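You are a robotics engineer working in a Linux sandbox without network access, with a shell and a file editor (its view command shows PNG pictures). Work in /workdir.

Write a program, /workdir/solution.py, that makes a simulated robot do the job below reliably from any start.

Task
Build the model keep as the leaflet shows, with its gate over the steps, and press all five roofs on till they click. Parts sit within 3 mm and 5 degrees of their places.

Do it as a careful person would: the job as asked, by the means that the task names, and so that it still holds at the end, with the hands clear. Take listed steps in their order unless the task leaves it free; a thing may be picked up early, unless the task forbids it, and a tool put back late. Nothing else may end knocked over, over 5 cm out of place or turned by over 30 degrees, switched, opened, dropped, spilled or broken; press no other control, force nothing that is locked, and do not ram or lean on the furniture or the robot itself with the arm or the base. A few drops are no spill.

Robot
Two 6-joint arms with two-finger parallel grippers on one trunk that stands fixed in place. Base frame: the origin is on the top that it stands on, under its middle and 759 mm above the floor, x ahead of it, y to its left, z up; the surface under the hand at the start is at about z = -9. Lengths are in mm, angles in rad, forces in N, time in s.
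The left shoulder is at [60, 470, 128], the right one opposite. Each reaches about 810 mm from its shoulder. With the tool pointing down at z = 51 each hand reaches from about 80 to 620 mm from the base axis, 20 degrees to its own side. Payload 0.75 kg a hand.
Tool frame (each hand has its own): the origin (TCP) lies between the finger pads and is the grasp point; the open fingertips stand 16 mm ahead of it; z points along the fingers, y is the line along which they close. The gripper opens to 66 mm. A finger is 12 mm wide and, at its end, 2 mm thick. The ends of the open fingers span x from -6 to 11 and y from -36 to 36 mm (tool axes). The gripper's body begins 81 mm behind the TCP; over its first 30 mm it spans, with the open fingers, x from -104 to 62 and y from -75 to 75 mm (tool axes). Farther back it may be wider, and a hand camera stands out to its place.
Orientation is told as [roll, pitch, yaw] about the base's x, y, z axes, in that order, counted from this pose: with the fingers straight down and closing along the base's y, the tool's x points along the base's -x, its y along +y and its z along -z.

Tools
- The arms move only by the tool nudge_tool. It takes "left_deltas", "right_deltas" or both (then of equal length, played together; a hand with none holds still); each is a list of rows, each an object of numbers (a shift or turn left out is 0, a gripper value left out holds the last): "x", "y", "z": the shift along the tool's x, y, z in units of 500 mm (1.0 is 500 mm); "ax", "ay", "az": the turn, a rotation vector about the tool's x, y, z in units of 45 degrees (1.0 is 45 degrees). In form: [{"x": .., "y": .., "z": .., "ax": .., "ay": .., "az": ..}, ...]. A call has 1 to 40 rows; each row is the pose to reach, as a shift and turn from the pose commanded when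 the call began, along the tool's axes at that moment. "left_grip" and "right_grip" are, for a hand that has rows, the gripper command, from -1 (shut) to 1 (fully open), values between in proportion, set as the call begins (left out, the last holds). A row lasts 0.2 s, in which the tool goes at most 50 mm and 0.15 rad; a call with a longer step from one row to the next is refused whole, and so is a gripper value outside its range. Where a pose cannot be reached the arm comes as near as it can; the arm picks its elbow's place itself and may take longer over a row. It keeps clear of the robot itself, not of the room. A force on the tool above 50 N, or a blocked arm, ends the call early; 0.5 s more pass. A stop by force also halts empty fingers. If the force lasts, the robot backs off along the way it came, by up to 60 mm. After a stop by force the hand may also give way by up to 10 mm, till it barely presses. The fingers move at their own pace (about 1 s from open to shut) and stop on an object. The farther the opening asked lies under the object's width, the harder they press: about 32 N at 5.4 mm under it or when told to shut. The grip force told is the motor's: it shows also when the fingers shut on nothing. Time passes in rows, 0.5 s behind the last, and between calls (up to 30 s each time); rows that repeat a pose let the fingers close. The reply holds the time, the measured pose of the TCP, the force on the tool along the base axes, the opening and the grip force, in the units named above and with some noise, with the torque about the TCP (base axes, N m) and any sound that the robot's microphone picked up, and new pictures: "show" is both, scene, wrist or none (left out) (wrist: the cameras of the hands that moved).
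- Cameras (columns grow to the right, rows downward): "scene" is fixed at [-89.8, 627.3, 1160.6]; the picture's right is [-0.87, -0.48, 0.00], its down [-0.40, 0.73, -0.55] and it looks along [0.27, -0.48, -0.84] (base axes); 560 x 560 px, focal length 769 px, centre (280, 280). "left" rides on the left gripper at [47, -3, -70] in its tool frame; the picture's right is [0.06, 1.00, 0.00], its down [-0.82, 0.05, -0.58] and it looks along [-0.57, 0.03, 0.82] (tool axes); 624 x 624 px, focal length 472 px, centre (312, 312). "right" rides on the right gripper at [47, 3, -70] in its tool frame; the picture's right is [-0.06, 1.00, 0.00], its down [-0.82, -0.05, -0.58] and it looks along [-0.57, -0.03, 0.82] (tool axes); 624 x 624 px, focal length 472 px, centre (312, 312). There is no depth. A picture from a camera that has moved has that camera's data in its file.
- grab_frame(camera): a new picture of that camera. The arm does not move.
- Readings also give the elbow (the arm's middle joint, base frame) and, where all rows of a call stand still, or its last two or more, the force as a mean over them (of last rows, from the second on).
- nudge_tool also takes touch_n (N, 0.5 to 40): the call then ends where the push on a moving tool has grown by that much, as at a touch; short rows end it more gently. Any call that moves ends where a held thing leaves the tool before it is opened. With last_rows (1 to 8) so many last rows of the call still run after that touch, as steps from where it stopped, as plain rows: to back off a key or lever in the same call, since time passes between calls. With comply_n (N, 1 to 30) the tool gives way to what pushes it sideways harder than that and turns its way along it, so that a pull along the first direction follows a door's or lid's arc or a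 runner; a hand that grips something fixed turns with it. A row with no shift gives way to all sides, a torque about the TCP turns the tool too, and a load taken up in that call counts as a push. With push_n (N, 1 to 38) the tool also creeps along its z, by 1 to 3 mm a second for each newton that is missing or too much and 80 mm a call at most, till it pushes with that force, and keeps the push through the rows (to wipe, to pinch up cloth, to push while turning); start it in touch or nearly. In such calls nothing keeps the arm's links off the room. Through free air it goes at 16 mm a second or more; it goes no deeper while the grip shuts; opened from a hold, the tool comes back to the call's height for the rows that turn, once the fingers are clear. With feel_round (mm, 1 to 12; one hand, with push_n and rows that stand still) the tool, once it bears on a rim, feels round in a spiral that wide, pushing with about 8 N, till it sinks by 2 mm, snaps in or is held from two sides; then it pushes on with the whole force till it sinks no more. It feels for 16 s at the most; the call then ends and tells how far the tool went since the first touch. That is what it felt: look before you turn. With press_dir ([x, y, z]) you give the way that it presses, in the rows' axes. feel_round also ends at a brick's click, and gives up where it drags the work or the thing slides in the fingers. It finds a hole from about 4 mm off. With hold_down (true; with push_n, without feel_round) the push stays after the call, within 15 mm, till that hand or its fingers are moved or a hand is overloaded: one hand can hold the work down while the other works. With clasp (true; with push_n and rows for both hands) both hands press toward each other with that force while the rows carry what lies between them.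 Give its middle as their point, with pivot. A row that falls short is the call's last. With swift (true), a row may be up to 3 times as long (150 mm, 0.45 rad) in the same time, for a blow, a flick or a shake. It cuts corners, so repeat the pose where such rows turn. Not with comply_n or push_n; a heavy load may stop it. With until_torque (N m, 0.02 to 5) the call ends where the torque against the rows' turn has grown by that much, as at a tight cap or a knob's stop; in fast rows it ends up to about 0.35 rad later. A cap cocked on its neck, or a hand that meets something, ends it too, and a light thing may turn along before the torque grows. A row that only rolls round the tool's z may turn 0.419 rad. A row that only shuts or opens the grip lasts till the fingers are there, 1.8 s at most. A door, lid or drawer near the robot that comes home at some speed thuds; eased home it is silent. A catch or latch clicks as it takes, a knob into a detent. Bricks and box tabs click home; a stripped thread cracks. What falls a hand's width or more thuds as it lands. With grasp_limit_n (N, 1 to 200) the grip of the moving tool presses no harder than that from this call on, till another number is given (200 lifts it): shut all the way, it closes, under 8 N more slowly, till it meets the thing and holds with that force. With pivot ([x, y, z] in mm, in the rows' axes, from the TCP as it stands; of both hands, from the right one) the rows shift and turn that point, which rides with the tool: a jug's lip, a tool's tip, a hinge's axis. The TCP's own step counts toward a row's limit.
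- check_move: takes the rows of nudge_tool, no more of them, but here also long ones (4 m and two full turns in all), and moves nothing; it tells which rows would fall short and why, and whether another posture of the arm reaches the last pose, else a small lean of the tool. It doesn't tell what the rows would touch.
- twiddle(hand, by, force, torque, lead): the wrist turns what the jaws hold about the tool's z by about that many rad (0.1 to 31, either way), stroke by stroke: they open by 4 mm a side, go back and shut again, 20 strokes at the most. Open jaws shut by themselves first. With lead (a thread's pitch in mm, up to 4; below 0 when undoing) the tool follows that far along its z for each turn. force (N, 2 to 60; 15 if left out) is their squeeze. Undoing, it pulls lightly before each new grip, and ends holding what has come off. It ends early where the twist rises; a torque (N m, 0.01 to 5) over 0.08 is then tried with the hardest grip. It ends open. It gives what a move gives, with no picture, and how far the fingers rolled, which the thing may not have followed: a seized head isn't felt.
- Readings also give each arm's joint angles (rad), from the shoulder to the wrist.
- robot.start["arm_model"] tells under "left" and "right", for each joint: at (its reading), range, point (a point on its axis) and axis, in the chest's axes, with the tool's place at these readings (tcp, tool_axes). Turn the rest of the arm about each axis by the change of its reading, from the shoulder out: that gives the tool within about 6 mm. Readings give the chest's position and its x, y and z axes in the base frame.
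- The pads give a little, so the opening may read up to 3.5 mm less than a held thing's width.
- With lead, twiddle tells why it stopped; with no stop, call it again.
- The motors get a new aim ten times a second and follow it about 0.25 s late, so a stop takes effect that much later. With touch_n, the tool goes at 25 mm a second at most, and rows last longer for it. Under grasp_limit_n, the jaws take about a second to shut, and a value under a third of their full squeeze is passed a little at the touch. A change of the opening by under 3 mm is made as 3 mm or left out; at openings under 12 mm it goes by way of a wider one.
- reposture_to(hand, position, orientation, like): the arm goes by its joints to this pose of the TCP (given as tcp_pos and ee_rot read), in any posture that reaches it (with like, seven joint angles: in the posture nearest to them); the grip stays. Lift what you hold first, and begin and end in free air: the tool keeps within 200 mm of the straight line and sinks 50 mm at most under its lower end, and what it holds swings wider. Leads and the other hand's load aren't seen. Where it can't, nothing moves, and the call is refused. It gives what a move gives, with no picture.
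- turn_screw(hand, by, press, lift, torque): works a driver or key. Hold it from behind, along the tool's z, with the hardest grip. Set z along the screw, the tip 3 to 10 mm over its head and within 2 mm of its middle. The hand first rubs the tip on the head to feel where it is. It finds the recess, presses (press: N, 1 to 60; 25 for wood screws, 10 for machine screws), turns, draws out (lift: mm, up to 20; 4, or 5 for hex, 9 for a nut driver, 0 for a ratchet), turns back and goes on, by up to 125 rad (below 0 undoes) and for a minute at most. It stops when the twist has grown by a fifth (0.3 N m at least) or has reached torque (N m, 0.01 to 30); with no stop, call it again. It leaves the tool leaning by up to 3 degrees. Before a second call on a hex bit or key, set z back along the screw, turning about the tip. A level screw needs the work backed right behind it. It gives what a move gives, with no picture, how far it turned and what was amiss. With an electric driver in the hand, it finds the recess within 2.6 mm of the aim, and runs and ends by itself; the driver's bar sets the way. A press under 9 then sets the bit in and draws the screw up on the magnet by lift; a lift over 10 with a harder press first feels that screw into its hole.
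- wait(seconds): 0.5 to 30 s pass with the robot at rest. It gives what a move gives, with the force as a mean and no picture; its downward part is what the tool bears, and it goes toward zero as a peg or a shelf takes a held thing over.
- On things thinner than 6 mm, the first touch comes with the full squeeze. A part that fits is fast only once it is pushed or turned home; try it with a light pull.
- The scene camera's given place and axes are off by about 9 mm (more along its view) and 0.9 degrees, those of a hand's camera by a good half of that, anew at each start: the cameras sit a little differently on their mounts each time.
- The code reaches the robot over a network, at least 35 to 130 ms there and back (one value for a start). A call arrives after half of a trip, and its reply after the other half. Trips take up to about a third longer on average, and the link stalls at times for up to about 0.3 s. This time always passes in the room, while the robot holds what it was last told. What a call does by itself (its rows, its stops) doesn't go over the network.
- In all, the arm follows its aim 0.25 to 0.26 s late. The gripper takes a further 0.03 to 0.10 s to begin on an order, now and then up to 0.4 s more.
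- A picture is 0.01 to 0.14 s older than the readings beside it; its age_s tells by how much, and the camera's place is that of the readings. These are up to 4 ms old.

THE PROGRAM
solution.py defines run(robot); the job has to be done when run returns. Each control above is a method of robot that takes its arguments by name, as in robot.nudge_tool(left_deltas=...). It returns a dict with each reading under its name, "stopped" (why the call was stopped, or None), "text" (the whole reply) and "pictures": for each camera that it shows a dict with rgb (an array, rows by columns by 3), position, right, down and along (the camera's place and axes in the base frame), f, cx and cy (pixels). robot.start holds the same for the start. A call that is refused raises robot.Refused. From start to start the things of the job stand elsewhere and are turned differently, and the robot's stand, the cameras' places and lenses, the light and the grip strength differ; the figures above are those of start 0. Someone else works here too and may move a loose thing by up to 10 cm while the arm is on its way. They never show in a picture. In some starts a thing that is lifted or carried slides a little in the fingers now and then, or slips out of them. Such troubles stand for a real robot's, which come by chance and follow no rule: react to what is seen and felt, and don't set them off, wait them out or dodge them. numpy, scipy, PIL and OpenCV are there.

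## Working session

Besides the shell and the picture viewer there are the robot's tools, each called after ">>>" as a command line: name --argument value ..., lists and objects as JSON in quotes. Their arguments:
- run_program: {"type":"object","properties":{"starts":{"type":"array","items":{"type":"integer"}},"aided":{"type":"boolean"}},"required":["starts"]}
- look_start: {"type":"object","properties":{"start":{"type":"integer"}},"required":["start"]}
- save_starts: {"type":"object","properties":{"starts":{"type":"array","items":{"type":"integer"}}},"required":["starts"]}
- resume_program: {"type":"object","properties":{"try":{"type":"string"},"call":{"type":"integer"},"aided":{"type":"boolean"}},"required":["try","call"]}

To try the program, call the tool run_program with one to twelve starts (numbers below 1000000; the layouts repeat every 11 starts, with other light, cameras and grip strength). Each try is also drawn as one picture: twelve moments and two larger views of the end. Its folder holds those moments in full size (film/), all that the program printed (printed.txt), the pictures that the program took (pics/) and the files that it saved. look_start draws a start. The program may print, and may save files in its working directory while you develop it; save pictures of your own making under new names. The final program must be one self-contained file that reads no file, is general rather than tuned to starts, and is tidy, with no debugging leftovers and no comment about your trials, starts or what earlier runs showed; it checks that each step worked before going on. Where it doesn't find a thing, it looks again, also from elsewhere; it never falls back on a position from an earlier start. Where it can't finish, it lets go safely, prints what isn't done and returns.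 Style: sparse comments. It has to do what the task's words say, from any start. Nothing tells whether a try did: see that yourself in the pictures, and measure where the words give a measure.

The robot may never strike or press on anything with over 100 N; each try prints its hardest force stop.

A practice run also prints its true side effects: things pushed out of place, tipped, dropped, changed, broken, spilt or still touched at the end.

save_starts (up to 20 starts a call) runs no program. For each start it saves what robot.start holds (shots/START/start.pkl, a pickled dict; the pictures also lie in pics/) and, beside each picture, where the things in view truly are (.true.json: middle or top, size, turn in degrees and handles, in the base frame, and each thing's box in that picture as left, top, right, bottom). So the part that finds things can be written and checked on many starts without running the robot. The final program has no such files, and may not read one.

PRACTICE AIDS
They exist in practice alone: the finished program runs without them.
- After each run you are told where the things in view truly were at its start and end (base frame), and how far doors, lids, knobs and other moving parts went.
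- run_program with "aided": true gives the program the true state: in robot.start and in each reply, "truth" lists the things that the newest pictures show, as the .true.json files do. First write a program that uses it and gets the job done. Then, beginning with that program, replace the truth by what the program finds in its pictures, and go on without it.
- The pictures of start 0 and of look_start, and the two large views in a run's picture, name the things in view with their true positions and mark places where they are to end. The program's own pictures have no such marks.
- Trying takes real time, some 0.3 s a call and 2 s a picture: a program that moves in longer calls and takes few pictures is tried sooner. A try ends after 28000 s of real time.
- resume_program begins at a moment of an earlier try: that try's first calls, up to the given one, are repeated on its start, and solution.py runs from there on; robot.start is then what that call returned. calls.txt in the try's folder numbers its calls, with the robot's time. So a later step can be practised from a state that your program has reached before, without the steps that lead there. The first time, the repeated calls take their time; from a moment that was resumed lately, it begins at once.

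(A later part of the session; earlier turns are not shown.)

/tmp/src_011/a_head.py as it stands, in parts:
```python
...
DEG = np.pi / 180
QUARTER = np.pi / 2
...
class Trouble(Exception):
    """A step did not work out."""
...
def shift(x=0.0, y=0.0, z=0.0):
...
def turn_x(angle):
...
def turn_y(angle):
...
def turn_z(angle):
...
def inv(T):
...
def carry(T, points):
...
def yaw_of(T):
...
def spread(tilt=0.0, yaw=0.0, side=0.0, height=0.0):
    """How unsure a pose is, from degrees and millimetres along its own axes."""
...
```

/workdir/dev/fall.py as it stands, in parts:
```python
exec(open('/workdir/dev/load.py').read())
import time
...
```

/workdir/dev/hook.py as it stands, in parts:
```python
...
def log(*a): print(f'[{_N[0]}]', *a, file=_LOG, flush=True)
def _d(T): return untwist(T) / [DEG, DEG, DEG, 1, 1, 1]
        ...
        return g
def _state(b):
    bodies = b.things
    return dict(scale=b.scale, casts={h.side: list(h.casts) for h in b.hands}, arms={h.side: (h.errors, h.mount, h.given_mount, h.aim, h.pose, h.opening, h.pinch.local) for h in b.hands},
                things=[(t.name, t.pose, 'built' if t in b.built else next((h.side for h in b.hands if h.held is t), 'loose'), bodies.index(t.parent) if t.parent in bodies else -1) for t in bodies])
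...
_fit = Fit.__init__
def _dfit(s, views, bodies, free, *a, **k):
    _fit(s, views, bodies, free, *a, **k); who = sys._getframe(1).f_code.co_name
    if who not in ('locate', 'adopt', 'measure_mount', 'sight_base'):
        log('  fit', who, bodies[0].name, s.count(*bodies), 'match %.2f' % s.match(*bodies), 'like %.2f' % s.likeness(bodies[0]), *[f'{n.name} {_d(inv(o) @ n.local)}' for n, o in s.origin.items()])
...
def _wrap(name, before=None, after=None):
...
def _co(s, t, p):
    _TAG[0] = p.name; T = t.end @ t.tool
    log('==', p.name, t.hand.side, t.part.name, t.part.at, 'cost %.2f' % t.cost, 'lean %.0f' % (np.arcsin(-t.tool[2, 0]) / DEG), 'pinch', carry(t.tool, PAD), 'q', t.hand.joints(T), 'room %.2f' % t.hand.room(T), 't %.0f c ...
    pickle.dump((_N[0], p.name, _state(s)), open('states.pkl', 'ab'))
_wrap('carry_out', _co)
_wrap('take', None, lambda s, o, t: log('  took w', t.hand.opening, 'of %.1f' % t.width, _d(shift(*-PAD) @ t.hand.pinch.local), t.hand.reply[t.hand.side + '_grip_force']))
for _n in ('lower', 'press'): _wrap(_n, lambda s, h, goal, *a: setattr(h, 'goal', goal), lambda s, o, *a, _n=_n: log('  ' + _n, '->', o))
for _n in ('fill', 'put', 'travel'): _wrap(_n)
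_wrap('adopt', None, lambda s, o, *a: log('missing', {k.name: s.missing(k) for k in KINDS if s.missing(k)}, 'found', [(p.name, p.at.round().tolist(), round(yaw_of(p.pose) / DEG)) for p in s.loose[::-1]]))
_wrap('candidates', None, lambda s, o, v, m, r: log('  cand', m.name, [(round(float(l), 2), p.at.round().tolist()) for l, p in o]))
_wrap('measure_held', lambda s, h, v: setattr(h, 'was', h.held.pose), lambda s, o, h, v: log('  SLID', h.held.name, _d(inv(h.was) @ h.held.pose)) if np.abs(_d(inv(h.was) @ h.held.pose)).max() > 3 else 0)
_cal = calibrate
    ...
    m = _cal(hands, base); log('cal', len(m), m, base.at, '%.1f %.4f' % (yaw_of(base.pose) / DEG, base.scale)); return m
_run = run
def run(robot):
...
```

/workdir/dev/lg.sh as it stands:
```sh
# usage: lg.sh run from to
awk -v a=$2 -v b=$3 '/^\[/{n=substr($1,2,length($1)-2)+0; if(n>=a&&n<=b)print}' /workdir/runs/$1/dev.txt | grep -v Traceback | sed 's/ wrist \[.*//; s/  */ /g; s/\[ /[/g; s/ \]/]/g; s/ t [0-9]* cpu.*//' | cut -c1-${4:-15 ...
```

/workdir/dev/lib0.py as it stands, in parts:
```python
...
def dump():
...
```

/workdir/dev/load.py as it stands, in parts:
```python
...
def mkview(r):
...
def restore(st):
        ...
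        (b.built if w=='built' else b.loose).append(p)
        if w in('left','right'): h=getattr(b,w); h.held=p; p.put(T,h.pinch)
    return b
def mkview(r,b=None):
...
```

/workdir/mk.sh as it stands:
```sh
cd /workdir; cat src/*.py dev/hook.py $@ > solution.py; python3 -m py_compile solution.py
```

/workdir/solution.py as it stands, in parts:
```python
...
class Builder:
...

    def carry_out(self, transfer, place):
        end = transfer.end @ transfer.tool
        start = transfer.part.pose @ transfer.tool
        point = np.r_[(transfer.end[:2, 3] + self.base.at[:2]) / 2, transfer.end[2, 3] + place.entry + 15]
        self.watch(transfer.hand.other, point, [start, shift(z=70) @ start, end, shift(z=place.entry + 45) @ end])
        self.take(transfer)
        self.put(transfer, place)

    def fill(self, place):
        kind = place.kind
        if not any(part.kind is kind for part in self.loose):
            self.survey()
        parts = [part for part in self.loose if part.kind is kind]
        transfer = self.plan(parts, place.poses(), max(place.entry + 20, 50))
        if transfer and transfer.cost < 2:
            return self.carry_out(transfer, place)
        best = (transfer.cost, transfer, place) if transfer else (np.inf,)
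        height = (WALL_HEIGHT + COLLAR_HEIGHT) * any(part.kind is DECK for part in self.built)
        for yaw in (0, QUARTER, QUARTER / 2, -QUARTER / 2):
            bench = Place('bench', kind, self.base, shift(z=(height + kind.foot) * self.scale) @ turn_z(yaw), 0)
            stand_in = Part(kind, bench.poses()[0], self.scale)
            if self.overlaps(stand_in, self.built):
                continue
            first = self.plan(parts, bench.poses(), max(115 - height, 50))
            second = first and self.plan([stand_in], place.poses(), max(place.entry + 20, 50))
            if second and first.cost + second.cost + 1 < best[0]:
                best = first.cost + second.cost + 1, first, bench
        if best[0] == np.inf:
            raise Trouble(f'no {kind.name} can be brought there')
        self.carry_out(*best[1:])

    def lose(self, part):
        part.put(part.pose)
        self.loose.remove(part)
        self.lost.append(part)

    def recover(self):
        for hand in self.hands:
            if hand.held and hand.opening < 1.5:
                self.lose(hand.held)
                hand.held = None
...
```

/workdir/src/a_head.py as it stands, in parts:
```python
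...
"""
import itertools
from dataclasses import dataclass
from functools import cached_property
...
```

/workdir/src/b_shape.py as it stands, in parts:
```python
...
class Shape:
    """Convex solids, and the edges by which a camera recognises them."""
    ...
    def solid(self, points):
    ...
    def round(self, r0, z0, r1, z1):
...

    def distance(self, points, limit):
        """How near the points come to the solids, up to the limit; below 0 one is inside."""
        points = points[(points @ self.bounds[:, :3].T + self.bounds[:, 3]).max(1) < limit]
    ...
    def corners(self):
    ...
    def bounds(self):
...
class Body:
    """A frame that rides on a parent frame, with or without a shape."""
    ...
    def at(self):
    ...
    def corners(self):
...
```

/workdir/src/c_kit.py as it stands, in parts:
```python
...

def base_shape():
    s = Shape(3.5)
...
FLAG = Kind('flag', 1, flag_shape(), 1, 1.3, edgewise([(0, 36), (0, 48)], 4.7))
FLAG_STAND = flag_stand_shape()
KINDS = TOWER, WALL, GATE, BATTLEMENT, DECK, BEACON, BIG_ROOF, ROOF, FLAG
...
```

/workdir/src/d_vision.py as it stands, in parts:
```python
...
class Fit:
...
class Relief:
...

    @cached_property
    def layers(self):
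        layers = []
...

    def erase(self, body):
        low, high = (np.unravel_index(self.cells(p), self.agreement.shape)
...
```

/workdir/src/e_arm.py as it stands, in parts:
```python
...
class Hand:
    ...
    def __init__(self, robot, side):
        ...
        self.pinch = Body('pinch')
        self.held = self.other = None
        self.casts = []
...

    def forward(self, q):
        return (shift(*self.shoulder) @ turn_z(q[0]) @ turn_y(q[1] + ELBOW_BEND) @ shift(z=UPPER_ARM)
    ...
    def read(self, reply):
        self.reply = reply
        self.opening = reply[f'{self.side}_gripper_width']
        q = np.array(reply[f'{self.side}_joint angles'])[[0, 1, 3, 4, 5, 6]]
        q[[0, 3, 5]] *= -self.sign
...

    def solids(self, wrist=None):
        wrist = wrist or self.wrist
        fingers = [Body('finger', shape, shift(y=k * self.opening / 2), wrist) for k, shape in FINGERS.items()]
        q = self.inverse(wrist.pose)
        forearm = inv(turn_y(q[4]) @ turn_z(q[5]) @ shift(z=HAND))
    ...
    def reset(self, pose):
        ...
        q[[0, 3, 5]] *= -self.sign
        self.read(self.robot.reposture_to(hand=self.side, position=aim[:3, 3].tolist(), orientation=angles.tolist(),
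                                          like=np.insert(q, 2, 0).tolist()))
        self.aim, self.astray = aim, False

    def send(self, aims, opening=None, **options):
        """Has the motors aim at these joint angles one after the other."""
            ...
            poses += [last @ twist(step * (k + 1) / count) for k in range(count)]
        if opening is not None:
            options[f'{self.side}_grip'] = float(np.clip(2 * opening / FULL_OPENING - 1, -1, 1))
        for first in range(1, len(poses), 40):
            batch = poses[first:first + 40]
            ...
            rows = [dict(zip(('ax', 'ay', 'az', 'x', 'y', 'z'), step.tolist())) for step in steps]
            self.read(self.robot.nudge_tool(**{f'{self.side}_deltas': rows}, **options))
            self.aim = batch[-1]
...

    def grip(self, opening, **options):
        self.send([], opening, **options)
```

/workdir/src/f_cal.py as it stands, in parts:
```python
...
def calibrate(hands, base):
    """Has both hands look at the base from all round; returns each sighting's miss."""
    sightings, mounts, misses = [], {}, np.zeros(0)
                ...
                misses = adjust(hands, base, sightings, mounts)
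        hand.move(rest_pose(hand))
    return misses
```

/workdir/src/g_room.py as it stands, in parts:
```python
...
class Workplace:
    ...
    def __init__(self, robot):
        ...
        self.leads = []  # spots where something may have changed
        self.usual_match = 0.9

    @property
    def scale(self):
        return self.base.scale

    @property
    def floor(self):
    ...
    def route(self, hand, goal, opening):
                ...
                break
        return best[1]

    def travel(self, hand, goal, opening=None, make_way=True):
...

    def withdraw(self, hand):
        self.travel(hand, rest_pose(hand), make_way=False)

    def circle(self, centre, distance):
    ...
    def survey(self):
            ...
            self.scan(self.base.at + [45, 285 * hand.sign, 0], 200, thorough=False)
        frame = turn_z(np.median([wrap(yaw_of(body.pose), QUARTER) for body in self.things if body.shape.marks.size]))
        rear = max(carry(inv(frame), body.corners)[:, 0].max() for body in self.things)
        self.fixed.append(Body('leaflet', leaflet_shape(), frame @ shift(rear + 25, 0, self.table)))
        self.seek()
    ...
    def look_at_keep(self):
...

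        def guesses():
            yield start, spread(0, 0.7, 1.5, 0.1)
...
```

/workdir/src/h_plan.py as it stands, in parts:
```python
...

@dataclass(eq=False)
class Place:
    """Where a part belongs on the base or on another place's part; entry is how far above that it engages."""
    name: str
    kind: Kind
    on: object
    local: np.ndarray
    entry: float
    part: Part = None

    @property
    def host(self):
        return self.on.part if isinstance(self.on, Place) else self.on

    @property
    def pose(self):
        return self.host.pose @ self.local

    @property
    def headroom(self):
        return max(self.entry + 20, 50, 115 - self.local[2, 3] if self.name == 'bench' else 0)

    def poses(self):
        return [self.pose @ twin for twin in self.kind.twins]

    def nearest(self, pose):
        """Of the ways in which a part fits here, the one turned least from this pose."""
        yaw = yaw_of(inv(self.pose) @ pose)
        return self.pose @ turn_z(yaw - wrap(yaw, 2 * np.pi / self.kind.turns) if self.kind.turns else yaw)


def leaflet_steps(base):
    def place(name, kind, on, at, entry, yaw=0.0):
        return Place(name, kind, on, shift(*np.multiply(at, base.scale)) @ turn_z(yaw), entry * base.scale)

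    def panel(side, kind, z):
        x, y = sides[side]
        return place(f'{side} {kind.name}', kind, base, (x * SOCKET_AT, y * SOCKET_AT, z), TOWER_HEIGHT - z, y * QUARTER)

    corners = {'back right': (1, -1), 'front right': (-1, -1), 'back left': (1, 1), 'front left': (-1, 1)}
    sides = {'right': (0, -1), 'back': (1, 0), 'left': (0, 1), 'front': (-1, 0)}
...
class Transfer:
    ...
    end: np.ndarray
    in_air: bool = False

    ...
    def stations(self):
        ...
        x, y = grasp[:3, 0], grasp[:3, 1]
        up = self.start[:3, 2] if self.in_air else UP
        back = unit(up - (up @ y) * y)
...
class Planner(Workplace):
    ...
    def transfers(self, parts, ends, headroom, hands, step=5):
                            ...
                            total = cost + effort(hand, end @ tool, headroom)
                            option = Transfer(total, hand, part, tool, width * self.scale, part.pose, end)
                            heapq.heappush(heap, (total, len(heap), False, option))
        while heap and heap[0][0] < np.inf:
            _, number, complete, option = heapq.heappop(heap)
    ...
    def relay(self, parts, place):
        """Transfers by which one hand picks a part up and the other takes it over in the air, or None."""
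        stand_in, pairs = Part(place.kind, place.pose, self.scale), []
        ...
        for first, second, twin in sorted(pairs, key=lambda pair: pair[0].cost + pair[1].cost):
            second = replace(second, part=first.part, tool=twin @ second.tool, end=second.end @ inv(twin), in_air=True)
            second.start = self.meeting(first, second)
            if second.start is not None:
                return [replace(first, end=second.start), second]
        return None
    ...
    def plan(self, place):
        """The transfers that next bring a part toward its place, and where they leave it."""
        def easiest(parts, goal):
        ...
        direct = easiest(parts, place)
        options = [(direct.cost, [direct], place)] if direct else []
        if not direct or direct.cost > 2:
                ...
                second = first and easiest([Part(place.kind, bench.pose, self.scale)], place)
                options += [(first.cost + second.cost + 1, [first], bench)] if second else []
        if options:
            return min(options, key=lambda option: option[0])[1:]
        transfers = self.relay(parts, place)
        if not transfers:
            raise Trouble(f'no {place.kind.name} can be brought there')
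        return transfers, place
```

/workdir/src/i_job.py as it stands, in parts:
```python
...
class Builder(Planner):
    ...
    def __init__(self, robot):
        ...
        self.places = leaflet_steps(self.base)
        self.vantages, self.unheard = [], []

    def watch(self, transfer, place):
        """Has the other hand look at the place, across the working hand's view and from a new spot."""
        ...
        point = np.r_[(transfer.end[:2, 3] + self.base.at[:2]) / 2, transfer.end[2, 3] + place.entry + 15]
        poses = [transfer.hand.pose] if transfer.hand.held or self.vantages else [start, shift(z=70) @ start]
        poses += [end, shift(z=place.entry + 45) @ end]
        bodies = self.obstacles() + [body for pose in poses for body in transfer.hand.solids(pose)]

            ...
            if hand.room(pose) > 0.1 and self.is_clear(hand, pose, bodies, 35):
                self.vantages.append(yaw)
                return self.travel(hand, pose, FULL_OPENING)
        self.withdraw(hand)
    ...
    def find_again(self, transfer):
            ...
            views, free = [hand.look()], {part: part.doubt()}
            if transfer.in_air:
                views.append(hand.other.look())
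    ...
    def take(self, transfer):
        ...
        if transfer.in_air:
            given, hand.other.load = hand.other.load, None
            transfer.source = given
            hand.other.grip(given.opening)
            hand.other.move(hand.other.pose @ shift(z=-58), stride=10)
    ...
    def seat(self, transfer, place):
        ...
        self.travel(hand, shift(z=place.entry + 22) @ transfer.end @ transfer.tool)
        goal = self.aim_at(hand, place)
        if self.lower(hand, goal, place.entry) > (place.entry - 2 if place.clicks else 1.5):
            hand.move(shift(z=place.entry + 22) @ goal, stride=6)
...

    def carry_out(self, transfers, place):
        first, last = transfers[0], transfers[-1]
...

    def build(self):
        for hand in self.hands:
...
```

```bash
cd /workdir && cat > dev/ed.py <<'E'
def edit(path,*pairs):
    s=open('/workdir/'+path).read()
    for a,b in zip(pairs[::2],pairs[1::2]):
        if isinstance(a,tuple):
            i=s.index(a[0]); j=s.index(a[1],i+1) if a[1] else len(s); s=s[:i]+b+s[j:]
        else:
            assert a in s,(path,a); s=s.replace(a,b)
    open('/workdir/'+path,'w').write(s)
E
python3 - <<'E'
exec(open('/workdir/dev/ed.py').read())
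edit('src/a_head.py',"import itertools\nfrom dataclasses import dataclass","import heapq\nimport itertools\nfrom dataclasses import dataclass, field, replace")
edit('src/b_shape.py',('    def distance(self, points, limit):\n        """How near','    @cached_property\n    def corners'),'''    def gaps(self, points):
        """How far each point is from the solids; below 0 it is inside."""
        return np.min([(points @ planes[:, :3].T + planes[:, 3]).max(-1) for planes in self.planes], axis=0)

    def distance(self, points, limit):
        points = points[(points @ self.bounds[:, :3].T + self.bounds[:, 3]).max(1) < limit]
        return min(limit, self.gaps(points).min()) if len(points) else limit

''')
edit('src/c_kit.py',"def base_shape():",'''def trunk_shape():
    s = Shape()
    s.round(40, 0, 40, 900)
    return s


def leaflet_shape():
    s = Shape()
    s.solid([(x, y, z) for x, z in ((0, 0), (160, 280), (300, 0)) for y in (-280, 280)])
    return s


def base_shape():''',
('@dataclass(eq=False)\nclass Kind','FLAG_STAND = '),'''@dataclass(eq=False)
class Kind:
    """A sort of part.

    turns: in how many yaws it is the same (0 if round). rests: its poses on a level top, upright first.
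    pinches: (point, the hand's frame, width) at which it is held. rescues: further ones for when it has fallen.
    """
    name: str
    count: int
    shape: Shape
    turns: int
    pinches: list
    rescues: list = field(default_factory=list)
    rests: tuple = (shift(),)

    @property
    def twins(self):
        return [turn_z(yaw) for yaw in np.linspace(0, 2 * np.pi, self.turns or 24, endpoint=False)]


def all_round(heights, width, count):
    return [((0, 0, z), turn_z(2 * np.pi * k / count), width) for z in heights for k in range(count)]


def by_faces(spots, width):
    return [((0, y, z), turn_z(sign * QUARTER), width) for y, z in spots for sign in (1, -1)]


def by_edges(places, height):
    return [((0, y, height / 2), turn_x(sign * QUARTER), height) for y in places for sign in (1, -1)]


TOWER = Kind('corner tower', 4, tower_shape(), 4, all_round((46, 57, 68), 34.1, 4), all_round((32, 18), 34.1, 4),
             (shift(z=TOWER_PEG),))
WALL = Kind('window wall', 3, wall_shape(), 2, by_faces([(0, 30), (0, 41), (17, 41), (-17, 41)], 13.3),
            by_edges((0, 15, -15, 30, -30), WALL_HEIGHT))
GATE = Kind('gate wall', 1, gate_shape(), 2, by_faces([(0, 30), (0, 40)], 17.2) + by_faces([(24, 44), (-24, 44)], 13.3),
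            WALL.rescues)
BATTLEMENT = Kind('battlement', 4, battlement_shape(), 2, by_faces([(0, 7), (17, 7), (-17, 7)], 11.3),
                  by_edges((0, 17, -17, 34, -34), 20.7))
DECK = Kind('plank deck', 1, deck_shape(), 2, all_round([10.5], 41.9, 4))
BEACON = Kind('beacon tower', 1, beacon_shape(), 4, all_round((27, 40), 41.7, 4), all_round([13], 41.3, 4),
              (shift(z=BEACON_PEG),))
ROOF = Kind('small roof', 4, small_roof_shape(), 0, all_round([5], 39.8, 24))
BIG_ROOF = Kind('big roof', 1, big_roof_shape(), 0, all_round([5], 53.2, 24))
FLAG = Kind('flag', 1, flag_shape(), 1, by_faces([(0, 36), (0, 48)], 4.7), all_round((22, 12), 4.7, 2),
            (shift(z=1.3), shift(z=2.4) @ turn_y(QUARTER), shift(z=2.4) @ turn_y(-QUARTER)))
''')
edit('src/d_vision.py',('    def erase(self, body):','    def guesses'),'''    def erase(self, bodies):
        for body in bodies:
            low, high = (np.unravel_index(self.cells(point), self.agreement.shape)
                         for point in (body.corners.min(0) - 4, body.corners.max(0) + 4))
            box = tuple(slice(a, b + 1) for a, b in zip(low, high))
            inside = body.shape.gaps(body.inside(np.stack(np.mgrid[box], -1) * self.CELL + self.corner)) < 2.5
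            self.agreement[box][inside] = self.tints[box][inside] = 0

''')
edit('src/e_arm.py',"self.held = self.other = None","self.load = self.other = None",
"    def forward(self, q):",'''    @property
    def held(self):
        return self.load and self.load.part

    def forward(self, q):''',
"        self.opening = reply[f'{self.side}_gripper_width']\n","        self.opening, self.force = reply[f'{self.side}_gripper_width'], reply[f'{self.side}_wrist_force']\n",
('    def solids(self, wrist=None):','        q = self.inverse(wrist.pose)'),'''    def call(self, control, **arguments):
        try:
            self.read(control(**arguments))
        except self.robot.Refused as refusal:
            raise Trouble(f'a move was refused ({refusal})') from refusal
        self.snapped |= any(sound in self.reply['text'].partition('heard:')[2] for sound in ('snap', 'click'))
        if self.reply['stopped'] or 'out of reach' in self.reply['text']:
            self.aim, self.astray = self.forward(self.q), True
            raise Trouble(self.reply['stopped'] or 'a pose was out of reach')

    def as_read(self, pose):
        """What the arm will read at this pose, going by how the last picture placed it."""
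        return self.pose @ inv(self.wrist.pose) @ pose

    def solids(self, pose=None, opening=None):
        wrist = self.wrist if pose is None else Body('wrist', None, pose)
        fingers = [Body('finger', shape, shift(y=k * (opening or self.opening) / 2), wrist) for k, shape in FINGERS.items()]
''',
('        self.read(self.robot.reposture_to(','        self.aim, self.astray = aim, False'),'''        self.call(self.robot.reposture_to, hand=self.side, position=aim[:3, 3].tolist(), orientation=angles.tolist(),
                  like=np.insert(q, 2, 0).tolist())
''',
('            self.read(self.robot.nudge_tool(','    def way'),'''            self.call(self.robot.nudge_tool, **{f'{self.side}_deltas': rows}, **options)
            self.aim = batch[-1]

''',
('    def grip(self, opening, **options):',None),'''    def grip(self, opening):
        self.send([], opening)


''',"def send(self, aims, opening=None, **options):","def send(self, aims, opening=None):",
('        if opening is not None:\n            options[','        for first in'),"        options = {} if opening is None else {f'{self.side}_grip': float(np.clip(2 * opening / FULL_OPENING - 1, -1, 1))}\n")
edit('src/f_cal.py',"all round; returns each sighting's miss.","all round; returns whether their sightings agree.",
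"        hand.move(rest_pose(hand))\n    return misses","        hand.move(rest_pose(hand))\n    return all(sum(s[0] is hand and miss < 14 for s, miss in zip(sightings, misses)) >= 6 for hand in hands)")
edit('src/g_room.py',"        self.usual_match = 0.9\n","        self.vantages = []  # headings from which the watching hand has looked at the present step\n        self.usual_match = 0.9\n",
"    def withdraw(self, hand):\n","    def withdraw(self, hand):\n        self.vantages = []\n",
" if body.shape.marks.size]","]","frame @ shift(rear + 25, 0, self.table)","frame @ shift(rear + 25, frame[:3, 1] @ self.base.at, self.table)")
edit('src/h_plan.py',"115 - self.local[2, 3] if self.name == 'bench' else 0)\n",'''0 if self.entry else 115 - self.local[2, 3])

    @property
    def clicks(self):
        return self.kind in (ROOF, BIG_ROOF) and self.entry > 0
''',"    in_air: bool = False","    after: 'Transfer' = None  # the transfer from whose hand the part is taken over","self.in_air","self.after",
('                            option = Transfer(total','        while heap and'),'''                            if total < np.inf:
                                option = Transfer(total, hand, part, tool, width * self.scale, part.pose, end)
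                                heapq.heappush(heap, (total, len(heap), False, option))
''',"in_air=True)","after=first)","            second.start = self.meeting(first, second)\n","            first.end = second.start = self.meeting(first, second)\n","return [replace(first, end=second.start), second]","return second",
"Transfers by which one hand picks a part up and the other takes it over in the air, or None.","A transfer to the place that begins in the air, where the other hand has brought the part, or None.",
"The transfers that next bring a part toward its place, and where they leave it.","The transfer that next brings a part toward its place, and where it leaves it.",
"(direct.cost, [direct], place)","(direct.cost, direct, place)","[first], bench)]","first, bench)]",
"transfers = self.relay(parts, place)\n        if not transfers:","transfer = self.relay(parts, place)\n        if not transfer:","return transfers, place","return transfer, place")
edit('src/i_job.py',"        self.vantages, self.unheard = [], []","        self.unheard = []",
('        poses = [transfer.hand.pose] if','        bodies = self.obstacles() +'),"        poses = [start, shift(z=70) @ start] if before else [transfer.hand.pose]\n        poses += [end, shift(z=place.entry + 45) @ end]\n",
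"def watch(self, transfer, place):","def watch(self, transfer, place, before=False):",
"                self.vantages.append(yaw)\n                return self.travel(hand, pose, FULL_OPENING)","                self.travel(hand, pose, FULL_OPENING, make_way=before)\n                return self.vantages.append(yaw)",
"transfer.in_air","transfer.after",
"            given, hand.other.load = hand.other.load, None\n            transfer.source = given\n            hand.other.grip(given.opening)","            hand.other.load = None\n            hand.other.grip(transfer.after.opening)",
"        goal = self.aim_at(hand, place)\n","        if not self.vantages:\n            self.watch(transfer, place)\n        goal = self.aim_at(hand, place)\n",
('    def carry_out(self, transfers, place):','    def build(self):'),'''    def carry_out(self, transfer, place):
        first, self.vantages = transfer.after, []
        if first:
            self.withdraw(transfer.hand)
            self.take(first)
            self.travel(first.hand, first.end @ first.tool)
            self.take(transfer)
            self.withdraw(first.hand)
        else:
            self.watch(transfer, place, before=True)
            self.take(transfer)
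        self.deliver(transfer, place)

    def compose(self):
        """Takes note of a part that has slipped out, and regains control of an arm that was stopped."""
        for hand in self.hands:
            hand.call(hand.robot.wait, seconds=0.5)
            if hand.held and hand.opening < max(hand.load.width - 9, 1.2):
                self.lose(hand.held)
                self.leads.append(hand.load.start[:3, 3])
                hand.load = None
            if hand.astray:
                if not hand.held:
                    hand.grip(hand.opening + 10)
                hand.move(within_reach(hand, shift(z=40) @ hand.pose), stride=10)
                hand.reset(hand.pose)

    def let_go(self):
        """Sets what the hands hold down where it was taken."""
        self.compose()
        for hand in self.hands:
            if hand.held:
                part, load = hand.held, hand.load
                ends, tool = [load.start], inv(part.pose) @ hand.wrist.pose
                if load.after:
                    spot = shift(*(load.after.start @ load.after.tool)[:2, 3], self.table)
                    ends = [spot @ twin @ part.kind.rests[0] for twin in ROOF.twins]
                goal = min((end @ tool for end in ends), key=lambda pose: strain(hand, pose, 40))
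                self.travel(hand, shift(z=40) @ goal)
                self.lower(hand, goal, 10)
                self.release(hand)
                self.lose(part)

    def fill(self, place):
        troubles, upset = [], False
        for _ in range(9):
            try:
                if upset:
                    self.let_go()
                    self.seek()
                    upset = False
                if not place.part:
                    self.carry_out(*self.plan(place))
                if place.part:
                    return
            except Trouble as trouble:
                troubles, upset = troubles + [str(trouble)], True
                if troubles.count(str(trouble)) > 2:
                    raise
        raise Trouble(f'the {place.name} cannot be fitted')

''')
edit('dev/load.py',"h.held=p; p.put(T,h.pinch)","h.load=Transfer(0,h,p,inv(T)@h.pose,h.opening,T,T); p.put(T,h.pinch)","    return b\ndef mkview","    b.clutter=st.get('clutter',b.clutter); b.fixed+=[Body('leaflet',leaflet_shape(),T) for T in st.get('fixed',[])[1:]]; b.places=leaflet_steps(b.base)\n    for pl,p in zip(b.places,b.built): pl.part=p\n    return b\ndef mkview")
edit('dev/hook.py',"def _state(b):\n    bodies = b.things\n    return dict(","def _state(b, full=False):\n    bodies = b.things\n    return dict(clutter=b.clutter[:len(b.clutter) * full].astype('f4'), fixed=[f.pose for f in b.fixed], ",
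"(_N[0], p.name, _state(s))","(_N[0], p.name, _state(s, True))",
"'sight_base'):","'sight_base', 'fallen', 'measure_held'):",
"for _n in ('lower', 'press'): _wrap(","Builder.press = (lambda f: lambda s, *a: f(*a))(Builder.press)\nfor _n in ('lower', 'press'): _wrap(","log('  ' + _n, '->', o))","log('  ' + _n, '->', a[0].snapped if o is None else round(o, 1)))",
"for _n in ('fill', 'put', 'travel'): _wrap(_n)","""for _n in ('fill', 'seat', 'travel', 'inspect', 'deliver', 'compose', 'let_go', 'seek'): _wrap(_n)
_wrap('plan', lambda s, p: pickle.dump((_N[0], p.name, _state(s, True)), open('plans.pkl', 'ab')))
_wrap('press_slopes', lambda s, t: log('SLOPES'))
_wrap('watch', None, lambda s, o, t, p: log('  watch', s.vantages, t.hand.other.pose[:3, 3], 'worker yaw %.0f' % (np.arctan2(*-(t.end @ t.tool)[1::-1, 0]) / DEG)))
_wrap('scan', lambda s, c, r: log('SCAN', c, r), lambda s, o, *a: log('missing', {k.name: s.missing(k) for k in KINDS if s.missing(k)}, 'clutter', len(s.clutter), 'cpu %.0f' % time.process_time()))""",
("_wrap('adopt', None","_wrap('measure_held'"),"""def _like(s, v, p):
    f = Fit.__new__(Fit); _fit(f, v, [p], {p: spread()}, s.things + p.holders(), 1); return f.likeness(p)
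_wrap('adopt', None, lambda s, o, v, *a: log('  found', *[f'{p.name} {p.at.round().tolist()} {yaw_of(p.pose) / DEG:.0f} t{np.arccos(min(1, p.pose[2, 2])) / DEG:.0f} L{_like(s, v, p):.2f};' for p in o]))
""",
("lambda s, o, h, v: log('  SLID'","_run = run"),"""lambda s, o, h, v: log('  SLID' if np.abs(_d(inv(h.was) @ h.held.pose)).max() > 3 else '  held', h.held.name, _d(inv(h.was) @ h.held.pose), 'L%.2f' % _like(s, v, h.held)))
_adj = adjust; _M = [0]
def adjust(*a): _M[0] = _adj(*a); return _M[0]
_cal = calibrate
def calibrate(hands, base):
    m = _cal(hands, base); log('cal', m, _M[0], base.at, '%.1f %.4f' % (yaw_of(base.pose) / DEG, base.scale)); return m
""",
"    log('==', p.name,","    if t.after: log('RELAY', t.after.hand.side, carry(t.after.tool, PAD), _d(t.after.tool), 'meet', _d(t.start))\n    log('==', p.name,")
E
grep -h "] cal " runs/01[12]_*/dev.txt | python3 -c "
import sys,re
for l in sys.stdin:
    v=[float(x) for x in re.search(r'cal \d+ \[(.*?)\]',l).group(1).split()]; print(len(v),sorted(v)[-3:],end='; ')"
cat > /tmp/t10.py <<'E'
exec(open('/workdir/dev/fall.py').read())
R=load('runs/'+sys.argv[1]); b=restore(R[18]['state']); it=iter([R[18:24],R[24:30]])
b.circle=lambda c,d:[mkview(r) for r in next(it)]
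t=time.time(); b.survey(); print(time.time()-t,len(b.loose),len(b.clutter),b.fixed[1].at)
for pl in b.places:
    while not pl.part:
        t=time.time(); tr,to=b.plan(pl); print(pl.name[:16],'B' if to is not pl else '',tr.hand.side[0],'%.2f'%tr.cost,'l%.0f'%(np.arcsin(-tr.tool[2,0])/DEG),'%.1fs'%(time.time()-t),end=' | ')
        tr.part.put(to.pose,to.host)
        if to is pl: pl.part=tr.part; b.loose.remove(tr.part); b.built.append(tr.part)
E
echo; export OMP_NUM_THREADS=1; python3 /tmp/t10.py 012_start14 > /tmp/oa & python3 /tmp/t10.py 012_start4; wait; cat /tmp/oa
```

```text
18 [4.7, 4.8, 5.0]; 18 [3.8, 4.5, 6.4]; 17 [6.7, 7.1, 8.5]; 18 [4.4, 5.1, 5.1]; 18 [3.6, 3.9, 3.9]; 18 [2.4, 2.8, 6.0]; 18 [2.5, 2.5, 3.0]; 18 [3.2, 3.2, 3.2]; 18 [2.3, 2.6, 3.1]; 18 [3.0, 3.4, 6.7]; 18 [3.6, 3.8, 4.0]; 18 [5.7, 6.6, 53.5]; 18 [4.5, 6.0, 7.5]; 18 [3.4, 3.5, 7.3]; 18 [7.2, 9.1, 11.6]; 18 [2.3, 2.7, 4.0]; 
76.68106174468994 20 6814 [493.29 -17.55  -2.75]
back right tower  l 0.96 l20 0.3s | front right towe  l 0.54 l15 0.2s | back left tower  l 0.15 l-0 0.1s | front left tower  l 0.04 l-0 0.1s | right window wal B l 0.22 l5 1.1s | right window wal  r 0.17 l-0 0.1s | back window wall  l 0.77 l10 0.1s | left window wall  l 0.44 l-0 0.1s | front gate wall  l 0.34 l-0 0.1s | deck  r 0.52 l-0 0.0s | right battlement  r 2.35 l30 1.3s | back battlement  l 0.81 l10 0.1s | left battlement  l 0.76 l-0 0.1s | front battlement  l 0.63 l-0 0.1s | beacon tower  r 0.23 l-0 0.1s | front left roof  r 0.32 l-0 1.0s | back left roof  r 0.97 l15 0.6s | front right roof  r 0.34 l-0 0.5s | back right roof  r 0.85 l-0 0.4s | big roof  r 0.07 l-0 0.2s | flag  r 0.76 l10 0.0s | 75.00004315376282 20 6047 [490.38  23.46  -6.74]
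back right tower  l 0.54 l15 0.3s | front right towe  l 0.59 l15 0.2s | back left tower  l 0.16 l-0 0.2s | front left tower  l 0.03 l-0 0.1s | right window wal B l 0.21 l5 1.0s | right window wal  r 0.18 l-0 0.1s | back window wall  l 0.23 l5 0.1s | left window wall  l 0.50 l-0 0.1s | front gate wall  l 0.29 l5 0.1s | deck  r 0.25 l-0 0.0s | right battlement B l 0.66 l-0 1.2s | right battlement  r 1.01 l-0 0.1s | back battlement  l 0.49 l-0 0.1s | left battlement  l 0.87 l-0 0.1s | front battlement  l 0.84 l-0 0.1s | beacon tower  r 0.14 l-0 0.1s | front left roof  r 0.40 l-0 1.3s | back left roof  r 1.32 l20 0.6s | front right roof  r 0.49 l-0 0.6s | back right roof  r 1.26 l15 0.4s | big roof  r 0.22 l5 0.2s | flag  r 1.44 l20 0.0s | 
```

```bash
cd /workdir && cat > /tmp/t11.py <<'E'
exec(open('/workdir/dev/fall.py').read())
run=sys.argv[1]; f=f'/tmp/sv_{run}.pkl'; R=load('runs/'+run); b=restore(R[18]['state']); K={k.name:k for k in KINDS}
if not os.path.exists(f):
    it=iter([R[18:24],R[24:30]]); b.circle=lambda c,d:[mkview(r) for r in next(it)]; b.survey()
    pickle.dump(([(p.name,p.pose) for p in b.loose],b.clutter,b.fixed[1].pose),open(f,'wb'))
L,b.clutter,T=pickle.load(open(f,'rb')); b.loose=[Part(K[n],P,b.scale) for n,P in L]; b.fixed[1:]=[Body('leaflet',leaflet_shape(),T)]
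rng=np.random.default_rng(1)
for i,pl in enumerate(b.places):
    p=[p for p in b.loose if p.kind is pl.kind][0]
    if i in (3,6,7,12,13,17,18,19):
        out=[]
        while len(out)<8:
            T=turn_z(rng.uniform(0,6.3))@turn_y((125 if pl.clicks else 90)*DEG); p.put(T); C=p.corners
            p.put(shift(rng.uniform(200,420)-C[:,0].mean(),rng.uniform(100,380)*(1 if i<13 else -1)-C[:,1].mean(),b.floor-C[:,2].min())@T)
            if overlaps(p,b.obstacles(p),0) or p.distance(b.clutter,1)<0: continue
            t=time.time()
            try: tr,to=b.plan(pl); o=('R%.1f+%.1f z%.0f'%(tr.after.cost,tr.cost,tr.start[2,3]) if tr.after else ('B' if to is not pl else 'D')+'%.1f'%tr.cost)
            except Trouble: o='FAIL(%d)'%len(list(b.transfers([p],[p.pose],70,b.hands,15)))
            out.append(o+' %.0fs'%(time.time()-t))
        print(pl.name,' | '.join(out))
    p.put(pl.pose,pl.host); pl.part=p; b.loose.remove(p); b.built.append(p)
E
export OMP_NUM_THREADS=1; python3 /tmp/t11.py 012_start14 > /tmp/oa & python3 /tmp/t11.py 012_start4; wait; cat /tmp/oa
```

```text
front left tower R3.4+0.1 z166 1s | FAIL(0) 1s | FAIL(0) 1s | FAIL(0) 1s | D3.2 1s | R1.8+0.1 z110 1s | FAIL(0) 1s | R1.3+0.1 z110 1s
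left window wall R1.6+1.3 z182 1s | R1.9+1.3 z182 1s | R1.5+1.3 z185 1s | R1.2+1.3 z182 1s | R1.7+1.3 z182 1s | R1.3+1.3 z170 1s | R2.3+1.3 z185 1s | R3.1+1.3 z182 1s
front gate wall R2.4+0.1 z186 1s | R2.5+0.1 z182 1s | R0.8+1.6 z170 1s | R2.4+0.1 z187 1s | R0.8+1.6 z170 1s | R2.4+0.1 z182 1s | R1.0+1.6 z182 1s | R2.4+0.1 z186 1s
front battlement R1.9+0.8 z186 1s | R1.7+0.8 z182 1s | R1.3+1.3 z213 1s | R1.7+0.8 z182 1s | R0.9+1.9 z196 1s | R1.6+0.8 z182 1s | R1.7+0.8 z251 1s | R1.7+1.3 z213 1s
beacon tower D2.3 0s | R0.6+0.4 z105 0s | D2.1 0s | R1.0+0.4 z230 1s | D2.1 0s | D3.3 0s | D2.2 0s | D3.1 0s
back right roof R0.2+2.0 z250 1s | R0.3+2.0 z252 1s | R0.3+2.0 z252 1s | R1.2+2.0 z222 1s | R1.0+2.0 z264 1s | R0.5+2.0 z252 1s | R0.3+2.0 z252 1s | R0.7+2.0 z252 1s
big roof R0.2+0.4 z293 1s | R0.3+0.4 z284 1s | R0.7+0.4 z293 1s | R0.4+0.4 z293 1s | R0.2+0.4 z293 1s | R0.8+0.4 z284 1s | R1.1+0.4 z226 1s | R0.4+0.4 z284 1s
flag FAIL(0) 0s | R1.2+0.8 z238 0s | R1.5+0.8 z284 0s | R0.4+0.8 z284 0s | R1.0+0.8 z238 0s | R1.9+0.8 z284 0s | R0.8+0.8 z284 0s | R0.8+0.8 z238 0s
front left tower R2.0+0.2 z122 1s | R0.3+0.2 z179 1s | D2.8 1s | R1.6+0.2 z122 1s | D3.2 1s | D3.7 1s | R0.8+0.2 z122 1s | D3.2 1s
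left window wall R1.8+1.1 z177 1s | R3.2+1.1 z176 1s | R1.3+2.4 z154 1s | R1.8+1.1 z177 1s | R1.8+1.1 z121 1s | R1.6+1.1 z181 1s | R1.9+1.1 z181 1s | R2.4+1.1 z156 1s
front gate wall R1.7+1.0 z181 1s | R2.4+0.3 z177 1s | R2.3+0.3 z154 1s | R1.6+1.0 z156 1s | R2.5+0.3 z154 1s | R1.5+1.0 z121 1s | R1.6+1.0 z156 1s | R2.6+0.3 z154 1s
front battlement R1.9+1.1 z164 1s | R1.8+1.1 z177 1s | R1.2+1.6 z181 1s | R1.8+1.1 z177 1s | R1.2+1.6 z181 1s | R1.8+1.1 z164 1s | R1.7+1.6 z181 1s | R1.2+1.6 z181 1s
beacon tower D2.3 0s | D2.6 0s | D2.5 0s | D2.1 0s | D2.8 0s | D2.3 0s | D3.3 0s | D2.7 0s
back right roof R1.2+2.0 z253 1s | R1.4+1.4 z222 1s | R0.5+2.0 z240 1s | R1.3+2.0 z207 1s | R0.2+2.0 z278 1s | R0.3+2.0 z246 1s | R0.4+2.0 z246 1s | R0.4+2.0 z246 1s
big roof R0.8+0.4 z235 1s | R0.9+0.4 z278 1s | R0.8+0.4 z278 1s | R0.4+0.4 z278 1s | R1.2+0.4 z278 1s | R0.3+0.4 z278 1s | R0.7+0.4 z278 1s | R0.8+0.4 z278 1s
flag R0.4+0.8 z242 0s | R0.5+0.8 z242 0s | R3.4+0.8 z242 0s | FAIL(0) 0s | R0.9+0.8 z242 0s | R0.4+0.8 z242 0s | R1.0+0.8 z232 0s | R2.8+0.8 z232 0s
```

```bash
cd /workdir && sh mk.sh && cat > dev/sum.sh <<'E'
# usage: sum.sh NNN
for d in /workdir/runs/$1_*; do echo "## $(basename $d) $(grep -h END $d/dev.txt)"; grep -h -E "TROUBLE|SLID|SLOPES|RELAY|Error|missing \{'.*\}|cal False" $d/dev.txt | tail -n +2 | sed 's/  */ /g; s/\[ /[/g; s/ \]/]/g; s/; the commanded.*//' | cut -c1-${2:-90}; done
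E
```

```text
(no output)
```

>>> run_program --starts '[15,14,8,13]'

```text
start 15: the simulator could not run this start; take another

start 14: the program ran to its end; ended at 985 s after 578 calls; force stops 0; side effects: none; picture: runs/013_start14/film.png
truly, at the start (base frame, mm): keep base middle [302.0, -9.0, 6.0], turned -60.0 degrees; corner tower middle [389.0, 394.0, 52.0], turned -81.0 degrees; corner tower middle [399.0, 333.0, 52.0], turned -81.0 degrees; corner tower middle [409.0, 272.0, 52.0], turned -81.0 degrees; corner tower middle [419.0, 211.0, 52.0], turned -81.0 degrees; gate wall middle [290.0, 345.0, 28.0], turned -81.0 degrees; battlement middle [244.0, 337.0, 11.0], turned -81.0 degrees; window wall middle [309.0, 226.0, 28.0], turned -81.0 degrees; battlement middle [263.0, 219.0, 11.0], turned -81.0 degrees; window wall middle [336.0, 352.0, 28.0], turned -81.0 degrees; battlement middle [200.0, 330.0, 11.0], turned -81.0 degrees; window wall middle [355.0, 234.0, 28.0], turned -81.0 degrees; battlement middle [219.0, 212.0, 11.0], turned -81.0 degrees; plank deck middle [395.0, -224.0, 10.0], turned -77.0 degrees; beacon tower middle [463.0, -336.0, 37.0], turned -77.0 degrees; model flag middle [337.0, -378.0, 32.0], turned -77.0 degrees
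truly, at the end (base frame, mm): keep base middle [302.0, -9.0, 6.0], turned -60.0 degrees; corner tower middle [230.0, 17.0, 55.0], turned -150.0 degrees; corner tower middle [331.0, 74.0, 55.0], turned -62.0 degrees; corner tower middle [288.0, -84.0, 55.0], turned -61.0 degrees; corner tower middle [389.0, -26.0, 55.0], turned -61.0 degrees; gate wall middle [259.0, -34.0, 43.0], turned -60.0 degrees; battlement middle [280.0, 45.0, 86.0], turned -151.0 degrees; battlement middle [338.0, -55.0, 86.0], turned -150.0 degrees; window wall middle [280.0, 46.0, 43.0], turned -150.0 degrees; battlement middle [360.0, 24.0, 86.0], turned -60.0 degrees; window wall middle [360.0, 24.0, 43.0], turned -60.0 degrees; battlement middle [259.0, -34.0, 86.0], turned -60.0 degrees; plank deck middle [309.0, -5.0, 80.0], turned -60.0 degrees; beacon tower middle [309.0, -5.0, 114.0], turned -60.0 degrees; model flag middle [316.0, -18.0, 190.0], turned -60.0 degrees; small roof middle [331.0, 74.0, 116.0], turned -125.0 degrees
The keep is built.
built 20

start 8: the program ran to its end; ended at 931 s after 568 calls; force stops 0; side effects: none; picture: runs/013_start8/film.png
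truly, at the start (base frame, mm): keep base middle [308.0, -17.0, 2.0], turned -74.0 degrees; corner tower middle [422.0, 345.0, 48.0], turned -88.0 degrees; corner tower middle [424.0, 283.0, 48.0], turned -88.0 degrees; corner tower middle [425.0, 220.0, 48.0], turned -88.0 degrees; corner tower middle [427.0, 157.0, 48.0], turned -88.0 degrees; gate wall middle [315.0, 309.0, 24.0], turned -88.0 degrees; battlement middle [268.0, 307.0, 7.0], turned -88.0 degrees; window wall middle [319.0, 187.0, 24.0], turned -88.0 degrees; battlement middle [272.0, 186.0, 7.0], turned -88.0 degrees; window wall middle [363.0, 310.0, 24.0], turned -88.0 degrees; battlement middle [222.0, 306.0, 7.0], turned -88.0 degrees; window wall middle [366.0, 189.0, 24.0], turned -88.0 degrees; battlement middle [226.0, 185.0, 7.0], turned -88.0 degrees; plank deck middle [353.0, -241.0, 6.0], turned -84.0 degrees; beacon tower middle [409.0, -362.0, 33.0], turned -84.0 degrees; model flag middle [277.0, -390.0, 28.0], turned -84.0 degrees
truly, at the end (base frame, mm): keep base middle [308.0, -17.0, 2.0], turned -74.0 degrees; corner tower middle [243.0, 26.0, 51.0], turned -164.0 degrees; corner tower middle [357.0, 58.0, 51.0], turned -74.0 degrees; corner tower middle [275.0, -87.0, 51.0], turned -74.0 degrees; corner tower middle [389.0, -55.0, 51.0], turned -74.0 degrees; gate wall middle [259.0, -30.0, 40.0], turned -74.0 degrees; battlement middle [260.0, -31.0, 84.0], turned -74.0 degrees; window wall middle [332.0, -71.0, 40.0], turned -164.0 degrees; battlement middle [373.0, 2.0, 84.0], turned -74.0 degrees; window wall middle [300.0, 42.0, 40.0], turned 16.0 degrees; battlement middle [300.0, 42.0, 84.0], turned 16.0 degrees; window wall middle [373.0, 2.0, 40.0], turned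 -74.0 degrees; battlement middle [332.0, -71.0, 84.0], turned -164.0 degrees; plank deck middle [316.0, -14.0, 77.0], turned -74.0 degrees; beacon tower middle [316.0, -14.0, 112.0], turned 16.0 degrees; model flag middle [320.0, -28.0, 189.0], turned -73.0 degrees
The keep is built.
built 20

start 13: the program ran to its end; ended at 815 s after 456 calls; force stops 0; side effects: keep crest3 is still touched; picture: runs/013_start13/film.png
truly, at the start (base frame, mm): keep base middle [303.0, -37.0, 2.0], turned -91.0 degrees; corner tower middle [477.0, 324.0, 53.0], turned -103.0 degrees; corner tower middle [445.0, 189.0, 53.0], turned -103.0 degrees; corner tower middle [429.0, 121.0, 53.0], turned -103.0 degrees; gate wall middle [353.0, 316.0, 26.0], turned -103.0 degrees; battlement middle [302.0, 328.0, 7.0], turned -103.0 degrees; window wall middle [322.0, 185.0, 26.0], turned -103.0 degrees; battlement middle [271.0, 197.0, 7.0], turned -103.0 degrees; window wall middle [404.0, 303.0, 26.0], turned -103.0 degrees; battlement middle [253.0, 340.0, 7.0], turned -103.0 degrees; window wall middle [373.0, 172.0, 26.0], turned -103.0 degrees; battlement middle [222.0, 209.0, 7.0], turned -103.0 degrees; plank deck middle [380.0, -262.0, 6.0], turned -84.0 degrees; beacon tower middle [442.0, -396.0, 36.0], turned -84.0 degrees; model flag middle [295.0, -427.0, 31.0], turned -84.0 degrees; small roof middle [209.0, -223.0, 15.0], turned -84.0 degrees
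truly, at the end (base frame, mm): keep base middle [303.0, -37.0, 2.0], turned -91.0 degrees; corner tower middle [376.0, -103.0, 56.0], turned -91.0 degrees; corner tower middle [249.0, 30.0, 56.0], turned 179.0 degrees; corner tower middle [379.0, 27.0, 56.0], turned -91.0 degrees; corner tower middle [246.0, -101.0, 56.0], turned -92.0 degrees; gate wall middle [248.0, -35.0, 44.0], turned 89.0 degrees; battlement middle [300.0, 328.0, 7.0], turned -103.0 degrees; window wall middle [311.0, -102.0, 44.0], turned 179.0 degrees; battlement middle [269.0, 197.0, 7.0], turned -103.0 degrees; battlement middle [251.0, 340.0, 7.0], turned -103.0 degrees; window wall middle [378.0, -39.0, 44.0], turned -91.0 degrees; battlement middle [313.0, -102.0, 140.0], turned 179.0 degrees; plank deck middle [313.0, -36.0, 85.0], turned -91.0 degrees; beacon tower middle [442.0, -396.0, 36.0], turned -84.0 degrees; model flag middle [295.0, -427.0, 31.0], turned -84.0 degrees; small roof middle [209.0, -223.0, 15.0], turned -84.0 degrees
Stopped: there is no free way for the hand.
Stopped: there is no free way for the hand.
Not done: right battlement, back battlement, left battlement, front battlement, beacon tower, front left roof, back left roof, front right roof, back right roof, big roof, flag
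built 9
```

```bash
cd /workdir && sh dev/sum.sh 013; sh dev/lg.sh 013_start13 420 456 140 | grep -v "lower\|settle\|found" | head -30
```

```text
## 013_start13 [456] END built 9 t 998 cpu 151
[255] TROUBLE travel stopped in row 11 (left hand): the held thing left the tool
[274] RELAY left [0. -33.4 30.6] [69.3 69.3 69.3 -14. -36.7 30.6] meet [38.3 27.4 -112.4 2
[283] TROUBLE travel stopped in row 6 (left hand): the held thing left the tool
[300] RELAY left [0. 33.4 30.6] [69.3 -69.3 -69.3 14. 36.7 30.6] meet [11.4 -32. 24.5 268.
[384] SLID battlement [-1.1 -0.2 -0.2 -0.1 0.4 -3.9] L0.86
[394] TROUBLE seat the battlement does not go in
[410] TROUBLE seat the battlement does not go in
[426] TROUBLE seat the battlement does not go in
[442] TROUBLE seat the battlement does not go in
[447] TROUBLE travel there is no free way for the hand
[450] TROUBLE travel there is no free way for the hand
[453] TROUBLE travel there is no free way for the hand
[456] TROUBLE travel there is no free way for the hand
## 013_start14 [578] END built 20 t 1275 cpu 147
## 013_start8 [568] END built 20 t 1185 cpu 121
[426] TROUBLE seat the battlement does not go in
[429] watch [95, 65, 125, 95] [325.3 50.7 215.7] worker yaw -1
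[432] fit look_at_keep base 1160 match 0.85 like 0.45 base [0. 0. -0.1 0.2 -0.2 0.]
[432] held battlement [0.3 -0.6 -0.2 0.3 0.2 0.1] L0.81
[432] fit aim_at battlement 1448 match 0.85 like 0.86 pinch [0. -0. -0.1 -0. 0. 0.2]
[442] TROUBLE seat the battlement does not go in
[447] TROUBLE travel there is no free way for the hand
[450] TROUBLE travel there is no free way for the hand
[453] TROUBLE travel there is no free way for the hand
[456] TROUBLE travel there is no free way for the hand
[456] END built 9
```

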